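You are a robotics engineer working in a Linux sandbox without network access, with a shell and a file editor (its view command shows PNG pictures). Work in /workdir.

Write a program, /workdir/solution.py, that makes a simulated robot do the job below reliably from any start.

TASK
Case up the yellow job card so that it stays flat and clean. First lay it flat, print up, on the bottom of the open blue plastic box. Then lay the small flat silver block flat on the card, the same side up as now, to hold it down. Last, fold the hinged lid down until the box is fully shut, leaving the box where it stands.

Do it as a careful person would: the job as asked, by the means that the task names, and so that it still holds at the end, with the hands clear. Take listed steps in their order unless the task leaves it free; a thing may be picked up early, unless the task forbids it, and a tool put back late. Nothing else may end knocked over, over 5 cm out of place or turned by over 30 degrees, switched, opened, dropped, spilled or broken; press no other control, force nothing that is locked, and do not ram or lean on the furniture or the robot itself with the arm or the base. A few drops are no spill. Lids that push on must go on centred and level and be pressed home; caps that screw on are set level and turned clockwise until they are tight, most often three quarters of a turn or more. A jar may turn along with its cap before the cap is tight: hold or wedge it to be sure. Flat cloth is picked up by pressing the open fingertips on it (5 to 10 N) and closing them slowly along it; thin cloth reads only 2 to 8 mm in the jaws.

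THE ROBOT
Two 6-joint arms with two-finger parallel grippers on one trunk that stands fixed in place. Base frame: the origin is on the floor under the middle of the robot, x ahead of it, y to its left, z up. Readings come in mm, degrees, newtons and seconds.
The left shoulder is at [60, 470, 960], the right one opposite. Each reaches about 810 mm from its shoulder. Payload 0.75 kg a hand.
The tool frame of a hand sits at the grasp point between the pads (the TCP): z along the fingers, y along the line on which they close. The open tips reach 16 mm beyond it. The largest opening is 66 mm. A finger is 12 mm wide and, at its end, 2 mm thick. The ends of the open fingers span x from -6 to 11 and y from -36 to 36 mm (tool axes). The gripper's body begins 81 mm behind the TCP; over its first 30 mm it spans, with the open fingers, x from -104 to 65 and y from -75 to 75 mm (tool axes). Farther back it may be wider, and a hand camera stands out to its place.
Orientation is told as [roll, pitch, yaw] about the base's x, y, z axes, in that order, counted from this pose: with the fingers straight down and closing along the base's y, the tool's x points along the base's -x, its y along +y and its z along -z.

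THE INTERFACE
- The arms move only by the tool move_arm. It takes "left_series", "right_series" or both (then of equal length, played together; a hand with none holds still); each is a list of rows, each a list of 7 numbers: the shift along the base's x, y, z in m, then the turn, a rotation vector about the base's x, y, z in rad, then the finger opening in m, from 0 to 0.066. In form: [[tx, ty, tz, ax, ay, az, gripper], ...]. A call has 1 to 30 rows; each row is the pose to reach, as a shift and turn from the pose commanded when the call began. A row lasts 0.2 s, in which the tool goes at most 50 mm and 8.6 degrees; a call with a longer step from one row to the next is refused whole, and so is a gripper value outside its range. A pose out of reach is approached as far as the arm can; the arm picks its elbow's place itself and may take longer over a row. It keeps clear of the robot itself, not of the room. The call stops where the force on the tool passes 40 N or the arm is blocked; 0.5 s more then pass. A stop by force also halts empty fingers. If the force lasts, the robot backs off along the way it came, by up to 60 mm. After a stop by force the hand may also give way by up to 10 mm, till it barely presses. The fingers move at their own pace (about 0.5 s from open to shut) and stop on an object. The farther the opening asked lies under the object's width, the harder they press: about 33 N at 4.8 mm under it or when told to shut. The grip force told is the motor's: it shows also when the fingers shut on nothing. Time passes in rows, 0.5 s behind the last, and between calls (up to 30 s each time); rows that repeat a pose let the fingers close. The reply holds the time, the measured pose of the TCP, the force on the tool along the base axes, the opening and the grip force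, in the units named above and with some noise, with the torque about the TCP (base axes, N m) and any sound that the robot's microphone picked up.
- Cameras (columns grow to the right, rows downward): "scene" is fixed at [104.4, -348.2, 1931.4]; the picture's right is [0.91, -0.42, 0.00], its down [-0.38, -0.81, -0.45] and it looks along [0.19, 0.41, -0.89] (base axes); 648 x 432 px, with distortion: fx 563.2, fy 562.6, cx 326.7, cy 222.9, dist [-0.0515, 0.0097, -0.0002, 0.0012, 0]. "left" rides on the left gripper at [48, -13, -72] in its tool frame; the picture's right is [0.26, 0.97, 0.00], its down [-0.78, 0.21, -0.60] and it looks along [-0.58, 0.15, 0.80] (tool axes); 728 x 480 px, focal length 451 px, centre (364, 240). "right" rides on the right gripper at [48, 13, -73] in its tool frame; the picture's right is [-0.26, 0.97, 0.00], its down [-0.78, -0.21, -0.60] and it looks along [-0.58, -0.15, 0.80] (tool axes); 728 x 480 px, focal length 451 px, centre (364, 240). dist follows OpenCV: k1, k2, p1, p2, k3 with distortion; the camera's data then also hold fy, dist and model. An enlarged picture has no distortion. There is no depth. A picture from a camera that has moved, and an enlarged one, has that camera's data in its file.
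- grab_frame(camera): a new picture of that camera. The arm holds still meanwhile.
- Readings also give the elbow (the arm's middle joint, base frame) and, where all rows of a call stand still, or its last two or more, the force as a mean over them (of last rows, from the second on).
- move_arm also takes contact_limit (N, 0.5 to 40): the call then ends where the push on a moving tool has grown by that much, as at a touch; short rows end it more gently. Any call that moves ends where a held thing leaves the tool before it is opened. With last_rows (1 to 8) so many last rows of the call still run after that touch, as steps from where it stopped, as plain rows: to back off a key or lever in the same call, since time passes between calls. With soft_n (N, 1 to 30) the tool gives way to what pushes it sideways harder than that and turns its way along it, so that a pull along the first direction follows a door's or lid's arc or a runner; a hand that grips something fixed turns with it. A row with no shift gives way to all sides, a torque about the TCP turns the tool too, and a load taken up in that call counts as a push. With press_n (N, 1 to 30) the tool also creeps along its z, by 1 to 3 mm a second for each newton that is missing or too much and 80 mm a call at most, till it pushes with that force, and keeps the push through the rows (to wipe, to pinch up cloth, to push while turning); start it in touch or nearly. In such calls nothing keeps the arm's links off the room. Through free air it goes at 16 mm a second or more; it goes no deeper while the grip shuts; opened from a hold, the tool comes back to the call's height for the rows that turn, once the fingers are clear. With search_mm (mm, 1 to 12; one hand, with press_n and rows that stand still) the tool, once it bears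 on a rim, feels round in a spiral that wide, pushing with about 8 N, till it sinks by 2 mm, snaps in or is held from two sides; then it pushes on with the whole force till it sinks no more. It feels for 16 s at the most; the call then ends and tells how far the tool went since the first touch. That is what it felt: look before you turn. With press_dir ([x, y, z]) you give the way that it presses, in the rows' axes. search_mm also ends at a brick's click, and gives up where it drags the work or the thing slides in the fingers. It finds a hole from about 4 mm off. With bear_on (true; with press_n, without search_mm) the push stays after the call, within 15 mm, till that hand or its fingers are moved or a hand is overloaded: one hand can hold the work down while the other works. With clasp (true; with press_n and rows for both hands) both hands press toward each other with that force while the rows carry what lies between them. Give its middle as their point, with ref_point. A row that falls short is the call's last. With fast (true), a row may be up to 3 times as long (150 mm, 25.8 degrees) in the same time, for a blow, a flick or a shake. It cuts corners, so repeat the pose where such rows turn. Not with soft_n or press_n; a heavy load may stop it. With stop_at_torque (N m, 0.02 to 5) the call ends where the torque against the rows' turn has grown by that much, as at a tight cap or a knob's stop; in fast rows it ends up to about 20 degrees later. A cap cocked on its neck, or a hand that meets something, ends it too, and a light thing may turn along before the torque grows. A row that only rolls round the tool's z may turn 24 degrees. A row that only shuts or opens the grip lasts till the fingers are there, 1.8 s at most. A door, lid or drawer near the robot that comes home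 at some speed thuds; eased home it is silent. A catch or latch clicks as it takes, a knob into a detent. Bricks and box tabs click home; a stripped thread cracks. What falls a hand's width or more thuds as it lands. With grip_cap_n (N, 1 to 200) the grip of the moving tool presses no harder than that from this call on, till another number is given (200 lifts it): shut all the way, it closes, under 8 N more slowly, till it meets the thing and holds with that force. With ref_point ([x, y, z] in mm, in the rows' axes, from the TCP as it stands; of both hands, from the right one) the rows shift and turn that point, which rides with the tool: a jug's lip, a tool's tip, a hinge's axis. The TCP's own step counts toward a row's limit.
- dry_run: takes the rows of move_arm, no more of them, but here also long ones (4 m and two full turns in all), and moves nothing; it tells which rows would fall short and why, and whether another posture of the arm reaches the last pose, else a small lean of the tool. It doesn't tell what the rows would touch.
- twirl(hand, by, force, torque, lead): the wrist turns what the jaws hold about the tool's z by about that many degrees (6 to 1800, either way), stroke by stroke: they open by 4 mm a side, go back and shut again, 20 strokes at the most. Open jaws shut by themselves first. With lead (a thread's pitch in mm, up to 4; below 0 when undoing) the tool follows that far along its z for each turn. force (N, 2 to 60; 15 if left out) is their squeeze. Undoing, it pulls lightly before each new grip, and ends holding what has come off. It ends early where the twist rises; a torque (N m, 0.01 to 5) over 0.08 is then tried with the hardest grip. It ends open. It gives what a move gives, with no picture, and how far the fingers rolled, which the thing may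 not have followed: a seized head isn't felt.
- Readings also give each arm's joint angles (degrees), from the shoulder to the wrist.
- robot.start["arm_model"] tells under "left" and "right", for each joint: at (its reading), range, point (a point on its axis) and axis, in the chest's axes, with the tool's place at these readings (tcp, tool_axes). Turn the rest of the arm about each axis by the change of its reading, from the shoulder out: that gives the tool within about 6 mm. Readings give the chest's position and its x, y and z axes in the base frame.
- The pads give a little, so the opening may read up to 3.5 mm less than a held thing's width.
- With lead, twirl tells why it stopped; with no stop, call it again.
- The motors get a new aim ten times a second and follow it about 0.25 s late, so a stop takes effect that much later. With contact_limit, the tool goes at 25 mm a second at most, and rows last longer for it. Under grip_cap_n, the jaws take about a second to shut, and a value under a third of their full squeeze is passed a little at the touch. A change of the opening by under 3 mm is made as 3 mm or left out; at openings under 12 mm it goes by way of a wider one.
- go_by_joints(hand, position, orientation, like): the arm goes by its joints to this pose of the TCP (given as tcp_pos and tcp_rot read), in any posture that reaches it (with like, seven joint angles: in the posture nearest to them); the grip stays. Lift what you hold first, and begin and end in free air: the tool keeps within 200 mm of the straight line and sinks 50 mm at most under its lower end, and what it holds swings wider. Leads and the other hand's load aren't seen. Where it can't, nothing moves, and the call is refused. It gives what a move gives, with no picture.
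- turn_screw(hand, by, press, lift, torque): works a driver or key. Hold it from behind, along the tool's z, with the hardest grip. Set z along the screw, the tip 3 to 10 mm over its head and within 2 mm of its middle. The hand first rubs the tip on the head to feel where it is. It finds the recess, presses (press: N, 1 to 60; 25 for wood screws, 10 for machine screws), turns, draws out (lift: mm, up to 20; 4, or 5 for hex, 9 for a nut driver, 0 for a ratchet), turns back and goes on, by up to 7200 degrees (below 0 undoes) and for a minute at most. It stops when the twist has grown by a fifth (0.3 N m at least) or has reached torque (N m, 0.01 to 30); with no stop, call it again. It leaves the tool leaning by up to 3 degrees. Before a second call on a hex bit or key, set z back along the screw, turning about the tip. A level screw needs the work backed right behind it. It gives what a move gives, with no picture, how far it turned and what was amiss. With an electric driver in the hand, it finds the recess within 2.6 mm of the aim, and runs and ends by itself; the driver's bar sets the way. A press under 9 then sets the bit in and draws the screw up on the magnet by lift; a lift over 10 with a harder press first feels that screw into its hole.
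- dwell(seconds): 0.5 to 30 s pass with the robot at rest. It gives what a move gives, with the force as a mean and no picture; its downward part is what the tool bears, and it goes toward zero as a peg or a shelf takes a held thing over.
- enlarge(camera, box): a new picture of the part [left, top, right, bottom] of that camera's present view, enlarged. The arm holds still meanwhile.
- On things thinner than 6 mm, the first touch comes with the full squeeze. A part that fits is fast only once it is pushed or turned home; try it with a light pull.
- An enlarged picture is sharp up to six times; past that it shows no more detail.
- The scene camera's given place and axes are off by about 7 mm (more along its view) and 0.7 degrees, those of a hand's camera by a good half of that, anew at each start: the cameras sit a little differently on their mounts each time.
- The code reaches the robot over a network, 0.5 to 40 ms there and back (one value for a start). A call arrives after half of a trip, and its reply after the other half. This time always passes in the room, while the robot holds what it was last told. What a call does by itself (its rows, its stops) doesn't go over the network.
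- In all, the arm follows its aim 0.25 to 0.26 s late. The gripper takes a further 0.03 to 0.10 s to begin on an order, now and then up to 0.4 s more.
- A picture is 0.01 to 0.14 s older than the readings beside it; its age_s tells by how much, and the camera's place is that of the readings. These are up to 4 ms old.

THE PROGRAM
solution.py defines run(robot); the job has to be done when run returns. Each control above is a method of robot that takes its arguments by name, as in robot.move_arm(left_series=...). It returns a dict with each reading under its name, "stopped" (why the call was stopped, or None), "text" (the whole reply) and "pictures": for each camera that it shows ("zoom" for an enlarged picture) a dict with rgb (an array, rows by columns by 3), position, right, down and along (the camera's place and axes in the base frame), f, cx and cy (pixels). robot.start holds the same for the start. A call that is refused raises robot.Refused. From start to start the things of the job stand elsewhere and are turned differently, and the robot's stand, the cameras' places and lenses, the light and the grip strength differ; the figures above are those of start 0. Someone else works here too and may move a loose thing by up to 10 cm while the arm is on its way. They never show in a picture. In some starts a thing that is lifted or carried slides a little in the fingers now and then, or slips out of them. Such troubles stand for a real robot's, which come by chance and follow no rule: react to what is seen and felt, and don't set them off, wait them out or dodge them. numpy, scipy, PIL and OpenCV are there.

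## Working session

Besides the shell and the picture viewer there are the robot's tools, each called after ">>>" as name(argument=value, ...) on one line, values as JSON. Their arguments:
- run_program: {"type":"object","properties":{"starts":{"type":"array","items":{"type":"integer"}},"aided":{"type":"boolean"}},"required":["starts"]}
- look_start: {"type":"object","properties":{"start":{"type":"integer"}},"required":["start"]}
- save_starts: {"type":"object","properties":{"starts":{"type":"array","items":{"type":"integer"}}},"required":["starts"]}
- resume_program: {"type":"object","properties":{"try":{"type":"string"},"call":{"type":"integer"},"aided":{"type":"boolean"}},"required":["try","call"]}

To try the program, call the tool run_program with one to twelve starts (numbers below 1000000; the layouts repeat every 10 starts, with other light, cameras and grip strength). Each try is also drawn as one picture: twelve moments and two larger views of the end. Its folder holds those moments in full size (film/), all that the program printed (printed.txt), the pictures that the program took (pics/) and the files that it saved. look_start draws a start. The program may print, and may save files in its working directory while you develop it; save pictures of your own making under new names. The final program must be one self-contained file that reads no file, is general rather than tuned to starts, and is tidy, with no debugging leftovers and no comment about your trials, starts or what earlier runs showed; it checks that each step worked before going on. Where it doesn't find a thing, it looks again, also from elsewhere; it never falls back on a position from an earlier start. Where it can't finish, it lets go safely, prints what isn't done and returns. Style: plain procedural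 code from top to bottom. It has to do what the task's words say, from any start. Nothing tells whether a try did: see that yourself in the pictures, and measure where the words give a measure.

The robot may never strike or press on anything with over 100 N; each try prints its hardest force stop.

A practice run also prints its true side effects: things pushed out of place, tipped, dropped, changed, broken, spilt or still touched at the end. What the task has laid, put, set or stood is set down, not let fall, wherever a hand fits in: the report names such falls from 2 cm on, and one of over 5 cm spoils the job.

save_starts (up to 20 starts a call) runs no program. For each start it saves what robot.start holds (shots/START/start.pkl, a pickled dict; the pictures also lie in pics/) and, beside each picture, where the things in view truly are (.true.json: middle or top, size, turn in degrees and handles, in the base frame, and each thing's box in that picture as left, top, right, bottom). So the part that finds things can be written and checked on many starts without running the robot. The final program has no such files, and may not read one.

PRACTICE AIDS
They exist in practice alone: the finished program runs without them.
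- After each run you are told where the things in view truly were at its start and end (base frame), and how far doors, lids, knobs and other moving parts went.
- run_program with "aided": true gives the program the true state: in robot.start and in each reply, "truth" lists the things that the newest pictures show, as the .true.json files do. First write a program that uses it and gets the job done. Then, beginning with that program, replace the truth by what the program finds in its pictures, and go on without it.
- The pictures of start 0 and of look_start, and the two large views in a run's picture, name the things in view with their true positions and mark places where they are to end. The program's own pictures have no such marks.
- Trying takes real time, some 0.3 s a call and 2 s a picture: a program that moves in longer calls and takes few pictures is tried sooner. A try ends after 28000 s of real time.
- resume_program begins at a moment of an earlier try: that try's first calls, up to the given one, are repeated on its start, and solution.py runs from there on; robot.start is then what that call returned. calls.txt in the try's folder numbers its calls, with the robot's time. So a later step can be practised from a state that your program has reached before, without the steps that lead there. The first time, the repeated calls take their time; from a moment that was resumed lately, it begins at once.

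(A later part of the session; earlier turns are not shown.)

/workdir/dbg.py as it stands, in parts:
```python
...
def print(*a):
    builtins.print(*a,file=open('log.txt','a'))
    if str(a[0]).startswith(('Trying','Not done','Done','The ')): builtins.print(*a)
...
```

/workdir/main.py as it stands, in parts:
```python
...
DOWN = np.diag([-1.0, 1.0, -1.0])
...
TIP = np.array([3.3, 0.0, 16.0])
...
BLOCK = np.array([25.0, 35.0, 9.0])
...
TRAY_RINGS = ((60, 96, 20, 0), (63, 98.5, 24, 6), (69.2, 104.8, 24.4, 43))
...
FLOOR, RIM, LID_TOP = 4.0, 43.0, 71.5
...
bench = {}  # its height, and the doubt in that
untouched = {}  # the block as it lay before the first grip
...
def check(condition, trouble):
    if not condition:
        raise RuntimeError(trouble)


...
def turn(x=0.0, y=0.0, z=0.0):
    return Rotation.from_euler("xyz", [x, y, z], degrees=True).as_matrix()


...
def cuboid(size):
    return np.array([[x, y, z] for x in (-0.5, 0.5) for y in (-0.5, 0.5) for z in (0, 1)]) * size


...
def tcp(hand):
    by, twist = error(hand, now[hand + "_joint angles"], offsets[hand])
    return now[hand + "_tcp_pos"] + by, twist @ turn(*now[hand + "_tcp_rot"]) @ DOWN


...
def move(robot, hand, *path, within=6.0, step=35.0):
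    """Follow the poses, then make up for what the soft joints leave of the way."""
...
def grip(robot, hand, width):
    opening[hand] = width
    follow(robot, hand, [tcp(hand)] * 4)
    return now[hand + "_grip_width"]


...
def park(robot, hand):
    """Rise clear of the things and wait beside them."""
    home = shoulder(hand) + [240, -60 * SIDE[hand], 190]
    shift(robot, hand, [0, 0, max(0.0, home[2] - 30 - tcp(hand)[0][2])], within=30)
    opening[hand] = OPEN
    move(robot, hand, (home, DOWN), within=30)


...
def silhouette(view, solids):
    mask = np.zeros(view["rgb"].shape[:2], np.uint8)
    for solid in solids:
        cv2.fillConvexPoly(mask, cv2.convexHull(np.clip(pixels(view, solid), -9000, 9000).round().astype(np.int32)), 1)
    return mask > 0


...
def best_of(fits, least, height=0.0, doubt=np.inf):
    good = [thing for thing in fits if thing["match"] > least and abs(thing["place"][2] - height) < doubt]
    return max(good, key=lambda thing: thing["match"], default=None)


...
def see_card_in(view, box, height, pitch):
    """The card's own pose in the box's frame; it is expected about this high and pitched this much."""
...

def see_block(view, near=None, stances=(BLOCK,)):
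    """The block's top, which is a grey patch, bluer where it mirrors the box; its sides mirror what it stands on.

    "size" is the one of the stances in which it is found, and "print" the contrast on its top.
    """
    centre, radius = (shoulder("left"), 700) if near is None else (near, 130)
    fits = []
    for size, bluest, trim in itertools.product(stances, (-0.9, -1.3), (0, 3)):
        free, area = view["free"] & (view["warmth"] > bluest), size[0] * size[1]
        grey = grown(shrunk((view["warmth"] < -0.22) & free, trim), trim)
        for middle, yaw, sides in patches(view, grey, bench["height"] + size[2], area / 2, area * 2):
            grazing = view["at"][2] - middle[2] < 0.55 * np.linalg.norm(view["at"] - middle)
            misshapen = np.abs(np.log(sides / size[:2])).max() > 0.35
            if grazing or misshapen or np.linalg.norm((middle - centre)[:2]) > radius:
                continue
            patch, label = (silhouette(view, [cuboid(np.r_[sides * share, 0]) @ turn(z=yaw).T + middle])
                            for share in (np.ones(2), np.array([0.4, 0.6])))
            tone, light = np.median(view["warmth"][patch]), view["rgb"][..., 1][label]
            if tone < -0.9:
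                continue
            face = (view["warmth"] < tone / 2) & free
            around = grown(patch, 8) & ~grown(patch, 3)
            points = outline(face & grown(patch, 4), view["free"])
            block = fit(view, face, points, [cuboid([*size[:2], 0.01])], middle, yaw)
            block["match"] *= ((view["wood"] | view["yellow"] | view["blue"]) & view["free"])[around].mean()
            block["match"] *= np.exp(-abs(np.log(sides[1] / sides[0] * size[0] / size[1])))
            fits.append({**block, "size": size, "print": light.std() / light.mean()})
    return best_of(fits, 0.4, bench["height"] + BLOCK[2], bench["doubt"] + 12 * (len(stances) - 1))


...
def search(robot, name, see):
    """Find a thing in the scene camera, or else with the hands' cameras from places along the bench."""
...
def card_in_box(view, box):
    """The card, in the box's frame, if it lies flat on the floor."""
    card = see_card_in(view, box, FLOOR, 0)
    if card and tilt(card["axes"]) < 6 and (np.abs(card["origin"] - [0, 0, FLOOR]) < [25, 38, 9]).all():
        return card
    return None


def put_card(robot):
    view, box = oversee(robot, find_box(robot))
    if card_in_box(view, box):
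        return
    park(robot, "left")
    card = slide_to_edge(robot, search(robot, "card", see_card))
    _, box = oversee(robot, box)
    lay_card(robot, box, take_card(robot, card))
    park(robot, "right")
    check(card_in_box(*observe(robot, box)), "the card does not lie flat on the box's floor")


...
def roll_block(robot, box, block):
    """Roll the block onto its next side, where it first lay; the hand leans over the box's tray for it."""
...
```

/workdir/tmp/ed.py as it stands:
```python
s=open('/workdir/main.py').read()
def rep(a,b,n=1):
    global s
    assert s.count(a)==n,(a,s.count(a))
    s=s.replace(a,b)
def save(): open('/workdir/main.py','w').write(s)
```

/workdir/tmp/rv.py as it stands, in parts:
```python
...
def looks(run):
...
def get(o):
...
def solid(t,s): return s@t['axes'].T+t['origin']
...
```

```bash
cd /workdir && python3 - <<'E'
exec(open('tmp/ed.py').read())
rep('''    if card_in_box(view, box):
        return
    park(robot, "left")
''','''    if card_in_box(view, box):
        return
    caught = see_card_in(view, box, FLOOR, 0)
    check(not caught or (np.abs(caught["origin"][:2]) > TRAY_RINGS[-1][:2]).any(), "it is caught on the box's wall")
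    park(robot, "left")
''')
save()
E
cp main.py main_v7.py; sed -n '/^def put_card/,/^def astride/p' main.py
```

```text
def put_card(robot):
    view, box = oversee(robot, find_box(robot))
    if card_in_box(view, box):
        return
    caught = see_card_in(view, box, FLOOR, 0)
    check(not caught or (np.abs(caught["origin"][:2]) > TRAY_RINGS[-1][:2]).any(), "it is caught on the box's wall")
    park(robot, "left")
    card = slide_to_edge(robot, search(robot, "card", see_card))
    _, box = oversee(robot, box)
    lay_card(robot, box, take_card(robot, card))
    park(robot, "right")
    check(card_in_box(*observe(robot, box)), "the card does not lie flat on the box's floor")


# The block

def over_block(place, heading, height):
    """The left hand, pitched so that it can reach into the box, this high over its hold on a top at this place."""
    axes = turn(y=-22, z=heading) @ DOWN
    return place + turn(z=heading) @ [min(18 - 0.85 * height, 0), 0, height - 5] - axes @ TIP, axes


def see_dropped_block(robot):
    """Look for the block where it left the fingers."""
    spot = np.r_[gripped_at["left"][:2], bench["height"]]
    for heading in (-50, -90, -10):
        move(robot, "left", over_block(spot, heading, 165), within=15)
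        block = see_block(look(robot, "left"), spot, STANCES)
        if block:
            return block
    return None


def reach_block(robot, box, block):
    """Bring the open fingers down astride the block, looking at it again on the way."""
    heights = [120, 40, 0]
    for _ in range(10):
        flat, apart = block["size"] is BLOCK, np.linalg.norm(block["place"] - box["place"])
        best = -60 if flat and apart < 180 else -25
        heading = wrap(block["yaw"] - best, 90 if flat else 180) + best
        width = block["size"][int(abs(wrap(block["yaw"] - heading)) < 45)]
        height = heights.pop(0)
        opening["left"] = OPEN if height > 100 else width + 24
        move(robot, "left", over_block(block["place"], heading, height), within=1.8 + height / 15, step=12 + height / 5)
        expected = block["place"]
        seen = see_block(look(robot, "left"), expected, STANCES if untouched else [BLOCK])
        mirrors_lid = height == 0 and apart < 70
        check(seen or mirrors_lid, "the left camera lost sight of the block")
        block = seen or block
        if np.linalg.norm(block["place"] - expected) > 5 + height / 4:
            shift(robot, "left", [0, 0, max(0, 40 - height)], within=10)
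            heights = [120, 40, 0] if height > 100 else [40, 0]
        if not heights:
            return {**block, "heading": heading, "width": width}
    check(False, "the block does not lie still")


def take_block(robot, block):
    """Grip and lift the block; gives the middle of its underside in tool axes, and the tool's axes at heading 0."""
    if abs(grip(robot, "left", 0) - block["width"] + 1) > 3:
        grip(robot, "left", OPEN)
        check(False, "the fingers missed the block")
    p, r = tcp("left")
    shift(robot, "left", [0, 0, 25], step=15, within=10)
    return (block["place"] - [0, 0, block["size"][2]] - p) @ r, turn(z=-block["heading"]) @ r


def let_go(robot):
    """Set the held block down, and lift the fingers off it."""
    touch_down(robot, "left", 3)
    grip(robot, "left", now["left_grip_width"] + 16)
    shift(robot, "left", [0, 0, 30], step=15, within=10)


def roll_block(robot, box, block):
    """Roll the block onto its next side, where it first lay; the hand leans over the box's tray for it."""
    p, r = tcp("left")
    if block["size"] is BLOCK and np.linalg.norm(block["place"] - box["place"]) > 180:
        leaning = spin(r[:, 1] * np.radians(-20)) @ r
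        move(robot, "left", (p + (r - leaning) @ TIP + [0, 0, 2], leaning), within=2.5)
    take_block(robot, block)
    p, r = tcp("left")
    spot = np.r_[untouched["place"][:2], bench["height"]]
    tray = box["place"] + turn(z=box["yaw"]) @ [-50, 0, 0] - spot
    heading = np.degrees(np.arctan2(tray[1], tray[0]))
    high = spot[2] + RIM + 60
    upright, rolled = (turn(y=pitch, z=heading) @ DOWN for pitch in (0, 42))
    move(robot, "left", (np.r_[p[:2], high], r), (np.r_[spot[:2], high], upright), within=10)
    move(robot, "left", (spot + [0, 0, 32] - rolled @ TIP, rolled), within=4, step=15)
    let_go(robot)
    move(robot, "left", (np.r_[spot[:2], high], upright), within=20)


def lay_block(robot, box, card, base, axes):
    """Set the block on the card's middle; base is the middle of its underside in tool axes."""
    reach = box["place"] - shoulder("left")
    axes = turn(z=np.clip(np.degrees(np.arctan2(reach[1], reach[0])), -55, -35) + box["yaw"]) @ axes
    back = -axes[:, 2] * [1, 1, 0] / np.linalg.norm(axes[:2, 2])
    frame = turn(z=box["yaw"])
    card = {"place": box["place"] + frame @ card["origin"], "yaw": box["yaw"] + card["yaw"]}
    high = box["place"][2] + RIM + 22
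    p, r = tcp("left")
    move(robot, "left", (np.r_[p[:2], high + 15], r), within=10)
    for _ in range(3):
        expected = card["place"]
        move(robot, "left", (np.r_[(expected + 45 * back)[:2], high] - axes @ base, axes), step=25)
        card = see_card(look(robot, "left"), card)
        check(card and holding("left"), "the card is not seen under the held block")
        if np.linalg.norm((card["place"] - expected)[:2]) < 20:
            break
    spot = card["place"] - axes @ base
    move(robot, "left", (np.r_[spot[:2], tcp("left")[0][2]], axes), (spot + [0, 0, 14], axes), within=3, step=15)
    let_go(robot)
    shift(robot, "left", -90 * axes[:, 2], within=20)
    opening["left"] = OPEN


def block_on_card(view, box):
    """Whether something of the block's size lies wholly on the card."""
    card = card_in_box(view, box)
    check(card, "the card does not lie flat on the box's floor")
    on_card = seen_from(seen_from(view, box), card)
    cover = silhouette(on_card, [cuboid(CARD - [3, 3, 0])]) & ~view["yellow"] & view["free"]
    cover = grown(shrunk(cover, 6), 6)
    return bool(patches(on_card, cover, BLOCK[2], 650, 1800))


def put_block(robot):
    view, box = oversee(robot, find_box(robot))
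    card, covered = card_in_box(view, box), block_on_card(view, box)
    block = see_dropped_block(robot) if "left" in gripped_at else None
    off_middle = np.abs((block["place"] - box["place"]) @ turn(z=box["yaw"]))[:2] if block else np.inf
    roomy, inside = (np.less(off_middle, limits).all() for limits in ([28, 60], TRAY_RINGS[-1][:2]))
    if covered:
        gripped_at.clear()
        if not roomy:
            return
    check(roomy or not inside, "it lies too near the box's wall for the fingers")
    if not block:
        park(robot, "left")
        block = search(robot, "block", see_block)
    block = reach_block(robot, box, block)
    if not untouched:
        untouched.update(block)
    if block["size"] is not BLOCK or block["print"] < 0.5 * untouched["print"]:
        roll_block(robot, box, block)
        check(False, "it had to be rolled toward its first side")
    lay_block(robot, box, card, *take_block(robot, block))
    check(block_on_card(*oversee(robot, box)), "the block does not lie on the card")


# The lid

def astride(box, angle, depth):
```

```bash
cd /workdir/tmp && cat > t16.py <<'E'
from rv import *
import multiprocessing as mp
def job(a):
    o,t=a
    bench.update(height=900,doubt=40)
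    v=get(o); b=see_block(v)
    if not b: return None
    d=np.linalg.norm(v['at']-b['origin']); g=v['rgb'][...,1]
    lab=silhouette(v,[solid(b,cuboid([10,21,0]))]); k=int(1.5*v['f']/d)*2+1
    closed=cv2.morphologyEx(g,cv2.MORPH_CLOSE,np.ones((k,k)))
    return t,d,b['print'],(1-g/(closed+1e-6))[lab].mean(),np.percentile((1-g/(closed+1e-6))[lab],90),o['file'][14:]
J=[]
for r in sorted(glob.glob('/workdir/runs/02[0-28]_*')+glob.glob('/workdir/runs/03[0134]_*')):
    t=0
    for o in looks(r.split('/')[-1]):
        m=re.search(r'block \[.*?\] \S+ t(\d+)',' '.join(o['rest']))
        if m: t=int(m[1])
        if 'reach_block' in o['head'] or ('take_block' in o['head']):
            if t in(0,180): J.append((o,t))
R=[r for r in mp.Pool(2).map(job,J) if r]
for t in(0,180):
  for lo,hi in((0,120),(120,190)):
    A=np.array([r[2:5] for r in R if r[0]==t and lo<r[1]<hi])*100; print(t,lo,len(A),'min',A.min(0),'med',np.median(A,0),'max',A.max(0))
print(sorted([(round(r[4],2),r[5]) for r in R if r[0]==0 and r[1]<190])[:5])
E
python3 t16.py
```

```text
0 0 46 min [14.9  6.  24.4] med [20.8  7.7 32.4] max [34.   9.2 38. ]
0 120 54 min [ 9.1  4.1 17. ] med [12.9  5.7 23.9] max [32.2  7.8 34.2]
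180 0 3 min [4.1 0.2 0.5] med [6.  0.2 0.6] max [7.  0.2 0.6]
180 120 3 min [1.1 0.2 0.4] med [1.6 0.2 0.4] max [1.7 0.2 0.4]
[(np.float32(0.17), '030_start65/pics/386_left.png'), (np.float32(0.17), '030_start65/pics/410_left.png'), (np.float32(0.18), '022_start51/pics/103_left.png'), (np.float32(0.19), '021_start41/pics/098_left.png'), (np.float32(0.19), '021_start48/pics/092_left.png')]
```

```bash
cd /workdir && python3 - <<'E'
exec(open('tmp/ed.py').read())
rep('''def see_block(view, near=None, stances=(BLOCK,)):''','''def print_on(view, block):
    """How much the middle of the block's top is darkened by thin strokes."""
    light = view["rgb"][..., 1] + 1
    width = 2 * int(1.5 * view["f"] / np.linalg.norm(view["at"] - block["origin"])) + 1
    ground = cv2.morphologyEx(light, cv2.MORPH_CLOSE, np.ones((width, width)))
    middle = silhouette(view, [cuboid(block["size"] * [0.4, 0.6, 0]) @ block["axes"].T + block["origin"]])
    return (1 - light / ground)[middle].sum() / (middle.sum() + 1)


def see_block(view, near=None, stances=(BLOCK,)):''')
rep('''    "size" is the one of the stances in which it is found, and "print" the contrast on its top.
''','''    "size" is the one of the stances in which it is found, and "print" tells a marked side from a blank one.
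''')
rep('''            patch, label = (silhouette(view, [cuboid(np.r_[sides * share, 0]) @ turn(z=yaw).T + middle])
                            for share in (np.ones(2), np.array([0.4, 0.6])))
            tone, light = np.median(view["warmth"][patch]), view["rgb"][..., 1][label]
''','''            patch = silhouette(view, [cuboid([*sides, 0]) @ turn(z=yaw).T + middle])
            tone = np.median(view["warmth"][patch])
''')
rep('''            fits.append({**block, "size": size, "print": light.std() / light.mean()})
    return best_of(fits, 0.4, bench["height"] + BLOCK[2], bench["doubt"] + 12 * (len(stances) - 1))
''','''            fits.append({**block, "size": size})
    block = best_of(fits, 0.4, bench["height"] + BLOCK[2], bench["doubt"] + 12 * (len(stances) - 1))
    return block and {**block, "print": print_on(view, block)}
''')
rep('0.5 * untouched["print"]','0.3 * untouched["print"]')
save()
E
cp main.py main_v7.py; cd tmp; python3 t16.py | head -4; cd ..; awk 'length>120' main.py; sed -i 's/print {t\[.print.\]:.2f}/print {t["print"]:.3f}/' dbg.py; cat > e14.py <<'E'

_lay=lay_block
pending=[1]
def lay_block(robot, box, card, base, axes):
    if pending[0]:
        pending[0]-=1
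        p,r=tcp("left"); spot=np.r_[untouched['place'][:2],bench['height']]
        up=turn(y=-22,z=-70)@DOWN; ro=turn(y=42,z=-95)@DOWN
        move(robot,"left",(np.r_[spot[:2],spot[2]+90],up),(spot+[0,0,55]-ro@TIP,ro),within=8)
        grip(robot,"left",50)
        move(robot,"left",(np.r_[spot[:2],spot[2]+110],up),within=20)
        check(False,f"INJECTED tumbling drop")
    _lay(robot, box, card, base, axes)
E
cat main.py dbg.py e14.py > solution.py; python3 -c "import solution"
```

```text
0 0 46 min [ 6.   6.  24.4] med [ 7.7  7.7 32.4] max [ 9.1  9.2 38. ]
0 120 54 min [ 4.1  4.1 17. ] med [ 5.7  5.7 23.9] max [ 7.7  7.8 34.2]
180 0 3 min [0.2 0.2 0.5] med [0.2 0.2 0.6] max [0.2 0.2 0.6]
180 120 3 min [0.2 0.2 0.4] med [0.2 0.2 0.4] max [0.2 0.2 0.4]
```

>>> run_program(starts=[90,92,94], aided=true)

```text
start 90: the program ran to its end; ended at 238 s after 187 calls; force stops 0; side effects: none; picture: runs/038_start90/film.png
truly, at the start (base frame, mm): job card middle [390.0, -170.0, 901.0], turned -90.0 degrees; lunch box top [410.0, 70.0, 904.0], turned -90.0 degrees; gauge block middle [370.0, 280.0, 904.0], turned 0.0 degrees; lunch box lid middle [522.0, 70.0, 1010.0], turned to 105.0 degrees (shut 0.0, open 105.0); lunch box middle [410.0, 70.0, 921.0], turned -90.0 degrees; rubber stamp middle [570.0, 250.0, 939.0], turned -90.0 degrees
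truly, at the end (base frame, mm): job card middle [405.0, 88.0, 905.0], turned -93.0 degrees; lunch box top [411.0, 71.0, 904.0], turned -90.0 degrees; gauge block middle [411.0, 86.0, 911.0], turned -138.0 degrees; lunch box lid middle [408.0, 71.0, 967.0], turned to -0.0 degrees (shut 0.0, open 105.0); parts carton middle [410.0, 570.0, 935.0], turned -88.0 degrees; rubber stamp middle [570.0, 250.0, 939.0], turned -90.0 degrees; lunch box middle [411.0, 71.0, 921.0], turned -90.0 degrees
truly, parts that move: lunch box lid turns from 0 (shut) to 105 (open) degrees: 105 at the start, -0 to 105 on the way, -0 at the end; stamps drawer slides from 0 (shut) to 368 (open) mm: 0 at the start, 0 to 0 on the way, 0 at the end; job clock punch button slides from 0 (shut) to 5 (open) mm: -0 at the start, -0 to -0 on the way, -0 at the end; job clock mode dial turns from 0 (shut) to 70 (open) degrees: -0 at the start, -0 to -0 on the way, -0 at the end
Trying to lay the block on the card: INJECTED tumbling drop
Done: the card lies under the block in the shut box.

start 92: the program ran to its end; ended at 239 s after 189 calls; force stops 0; side effects: none; picture: runs/038_start92/film.png
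truly, at the start (base frame, mm): job card middle [390.0, -270.0, 901.0], turned -90.0 degrees; lunch box top [410.0, -30.0, 904.0], turned -90.0 degrees; gauge block middle [370.0, 180.0, 904.0], turned 0.0 degrees; lunch box lid middle [522.0, -30.0, 1010.0], turned to 105.0 degrees (shut 0.0, open 105.0); parts carton middle [410.0, 470.0, 935.0], turned -88.0 degrees; parts carton middle [410.0, 730.0, 935.0], turned -90.0 degrees
truly, at the end (base frame, mm): job card middle [409.0, -7.0, 905.0], turned -90.0 degrees; lunch box top [410.0, -29.0, 904.0], turned -89.0 degrees; gauge block middle [412.0, -11.0, 911.0], turned -144.0 degrees; lunch box lid middle [408.0, -29.0, 967.0], turned to -0.0 degrees (shut 0.0, open 105.0); parts carton middle [410.0, 470.0, 935.0], turned -88.0 degrees; parts carton middle [410.0, 730.0, 935.0], turned -90.0 degrees
truly, parts that move: lunch box lid turns from 0 (shut) to 105 (open) degrees: 105 at the start, -0 to 105 on the way, -0 at the end; stamps drawer slides from 0 (shut) to 368 (open) mm: 0 at the start, 0 to 0 on the way, 0 at the end; job clock punch button slides from 0 (shut) to 5 (open) mm: -0 at the start, -0 to -0 on the way, -0 at the end; job clock mode dial turns from 0 (shut) to 70 (open) degrees: -0 at the start, -0 to -0 on the way, -0 at the end
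Trying to lay the block on the card: INJECTED tumbling drop
Done: the card lies under the block in the shut box.

start 94: the program ran to its end; ended at 259 s after 206 calls; force stops 0; side effects: none; picture: runs/038_start94/film.png
truly, at the start (base frame, mm): job card middle [440.0, -220.0, 901.0], turned -90.0 degrees; lunch box top [460.0, 20.0, 904.0], turned -90.0 degrees; gauge block middle [420.0, 230.0, 904.0], turned 0.0 degrees; lunch box lid middle [572.0, 20.0, 1010.0], turned to 105.0 degrees (shut 0.0, open 105.0); lunch box middle [460.0, 20.0, 921.0], turned -90.0 degrees; rubber stamp middle [620.0, 200.0, 939.0], turned -90.0 degrees
truly, at the end (base frame, mm): job card middle [461.0, 37.0, 905.0], turned -91.0 degrees; lunch box top [460.0, 21.0, 904.0], turned -90.0 degrees; gauge block middle [464.0, 36.0, 911.0], turned -48.0 degrees; lunch box lid middle [458.0, 21.0, 967.0], turned to -0.0 degrees (shut 0.0, open 105.0); parts carton middle [460.0, 520.0, 935.0], turned -88.0 degrees; rubber stamp middle [620.0, 200.0, 939.0], turned -90.0 degrees
truly, parts that move: lunch box lid turns from 0 (shut) to 105 (open) degrees: 105 at the start, -0 to 105 on the way, -0 at the end; stamps drawer slides from 0 (shut) to 368 (open) mm: 0 at the start, 0 to 0 on the way, 0 at the end; job clock punch button slides from 0 (shut) to 5 (open) mm: -0 at the start, -0 to -0 on the way, -0 at the end; job clock mode dial turns from 0 (shut) to 70 (open) degrees: -0 at the start, -0 to -0 on the way, -0 at the end
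Trying to lay the block on the card: the left camera lost sight of the block
Trying to lay the block on the card: INJECTED tumbling drop
Done: the card lies under the block in the shut box.
```

```bash
cd /workdir && for s in 90 92 94; do grep "TRUE.*block" runs/038_start$s/log.txt | tail -1 | sed 's/.*block/block/;s/|.*//'; done; cat > e15.py <<'E'

_reach=reach_block
pending=[1]
def reach_block(robot, box, block):
    block=_reach(robot, box, block)
    if pending[0]:
        pending[0]-=1
        untouched.update(block); roll_block(robot,box,block)
        check(False,"INJECTED roll")
    return block
E
cat main.py dbg.py e15.py > solution.py; python3 -c "import solution"
```

```text
block [411.0, 86.0, 911.0] -138.0 t0 
block [412.0, -11.0, 911.0] -144.0 t0 
block [464.0, 36.0, 911.0] -48.0 t0 
```

>>> run_program(starts=[90,93,95], aided=true)

```text
start 90: the program ran to its end; ended at 355 s after 281 calls; force stops 0; side effects: none; picture: runs/039_start90/film.png
truly, at the start (base frame, mm): job card middle [390.0, -170.0, 901.0], turned -90.0 degrees; lunch box top [410.0, 70.0, 904.0], turned -90.0 degrees; gauge block middle [370.0, 280.0, 904.0], turned 0.0 degrees; lunch box lid middle [522.0, 70.0, 1010.0], turned to 105.0 degrees (shut 0.0, open 105.0); lunch box middle [410.0, 70.0, 921.0], turned -90.0 degrees; rubber stamp middle [570.0, 250.0, 939.0], turned -90.0 degrees
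truly, at the end (base frame, mm): job card middle [413.0, 86.0, 905.0], turned -91.0 degrees; lunch box top [415.0, 68.0, 904.0], turned -89.0 degrees; gauge block middle [417.0, 84.0, 911.0], turned -138.0 degrees; lunch box lid middle [412.0, 68.0, 967.0], turned to -0.0 degrees (shut 0.0, open 105.0); parts carton middle [410.0, 570.0, 935.0], turned -88.0 degrees; rubber stamp middle [570.0, 250.0, 939.0], turned -90.0 degrees; lunch box middle [415.0, 68.0, 921.0], turned -89.0 degrees
truly, parts that move: lunch box lid turns from 0 (shut) to 105 (open) degrees: 105 at the start, -0 to 105 on the way, -0 at the end; stamps drawer slides from 0 (shut) to 368 (open) mm: 0 at the start, 0 to 0 on the way, 0 at the end; job clock punch button slides from 0 (shut) to 5 (open) mm: -0 at the start, -0 to -0 on the way, -0 at the end; job clock mode dial turns from 0 (shut) to 70 (open) degrees: -0 at the start, -0 to -0 on the way, -0 at the end
Trying to lay the block on the card: INJECTED roll
Trying to lay the block on the card: it had to be rolled toward its first side
Trying to lay the block on the card: it had to be rolled toward its first side
Trying to lay the block on the card: it had to be rolled toward its first side
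Done: the card lies under the block in the shut box.

start 93: the program ran to its end; ended at 352 s after 273 calls; force stops 0; side effects: none; picture: runs/039_start93/film.png
truly, at the start (base frame, mm): job card middle [390.0, -270.0, 901.0], turned -90.0 degrees; lunch box top [410.0, -30.0, 904.0], turned -90.0 degrees; gauge block middle [370.0, 180.0, 904.0], turned 0.0 degrees; lunch box lid middle [522.0, -30.0, 1010.0], turned to 105.0 degrees (shut 0.0, open 105.0); parts carton middle [410.0, 470.0, 935.0], turned -88.0 degrees; lunch box middle [410.0, -30.0, 921.0], turned -90.0 degrees; parts carton middle [410.0, 730.0, 935.0], turned -90.0 degrees
truly, at the end (base frame, mm): job card middle [410.0, -8.0, 905.0], turned -89.0 degrees; lunch box top [409.0, -26.0, 904.0], turned -89.0 degrees; gauge block middle [409.0, -11.0, 911.0], turned -54.0 degrees; lunch box lid middle [406.0, -26.0, 967.0], turned to -0.0 degrees (shut 0.0, open 105.0); rubber stamp middle [570.0, 150.0, 939.0], turned -90.0 degrees
truly, parts that move: lunch box lid turns from 0 (shut) to 105 (open) degrees: 105 at the start, -0 to 105 on the way, -0 at the end; stamps drawer slides from 0 (shut) to 368 (open) mm: 0 at the start, 0 to 0 on the way, 0 at the end; job clock punch button slides from 0 (shut) to 5 (open) mm: -0 at the start, -0 to -0 on the way, -0 at the end; job clock mode dial turns from 0 (shut) to 70 (open) degrees: -0 at the start, -0 to -0 on the way, -0 at the end
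Trying to lay the block on the card: INJECTED roll
Trying to lay the block on the card: it had to be rolled toward its first side
Trying to lay the block on the card: it had to be rolled toward its first side
Done: the card lies under the block in the shut box.

start 95: the program ran to its end; ended at 301 s after 233 calls; force stops 0; side effects: none; picture: runs/039_start95/film.png
truly, at the start (base frame, mm): job card middle [440.0, -220.0, 901.0], turned -90.0 degrees; lunch box top [460.0, 20.0, 904.0], turned -90.0 degrees; gauge block middle [420.0, 230.0, 904.0], turned 0.0 degrees; lunch box lid middle [572.0, 20.0, 1010.0], turned to 105.0 degrees (shut 0.0, open 105.0); lunch box middle [460.0, 20.0, 921.0], turned -90.0 degrees; rubber stamp middle [620.0, 200.0, 939.0], turned -90.0 degrees
truly, at the end (base frame, mm): job card middle [457.0, 35.0, 905.0], turned -91.0 degrees; lunch box top [460.0, 21.0, 904.0], turned -89.0 degrees; gauge block middle [461.0, 33.0, 911.0], turned -47.0 degrees; lunch box lid middle [457.0, 21.0, 967.0], turned to -0.0 degrees (shut 0.0, open 105.0); parts carton middle [460.0, 520.0, 935.0], turned -88.0 degrees
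truly, parts that move: lunch box lid turns from 0 (shut) to 105 (open) degrees: 105 at the start, -0 to 105 on the way, -0 at the end; stamps drawer slides from 0 (shut) to 368 (open) mm: 0 at the start, 0 to 0 on the way, 0 at the end; job clock mode dial turns from 0 (shut) to 70 (open) degrees: -0 at the start, -0 to -0 on the way, -0 at the end; job clock punch button slides from 0 (shut) to 5 (open) mm: -0 at the start, -0 to -0 on the way, -0 at the end
Trying to lay the block on the card: INJECTED roll
Trying to lay the block on the card: it had to be rolled toward its first side
Done: the card lies under the block in the shut box.
```

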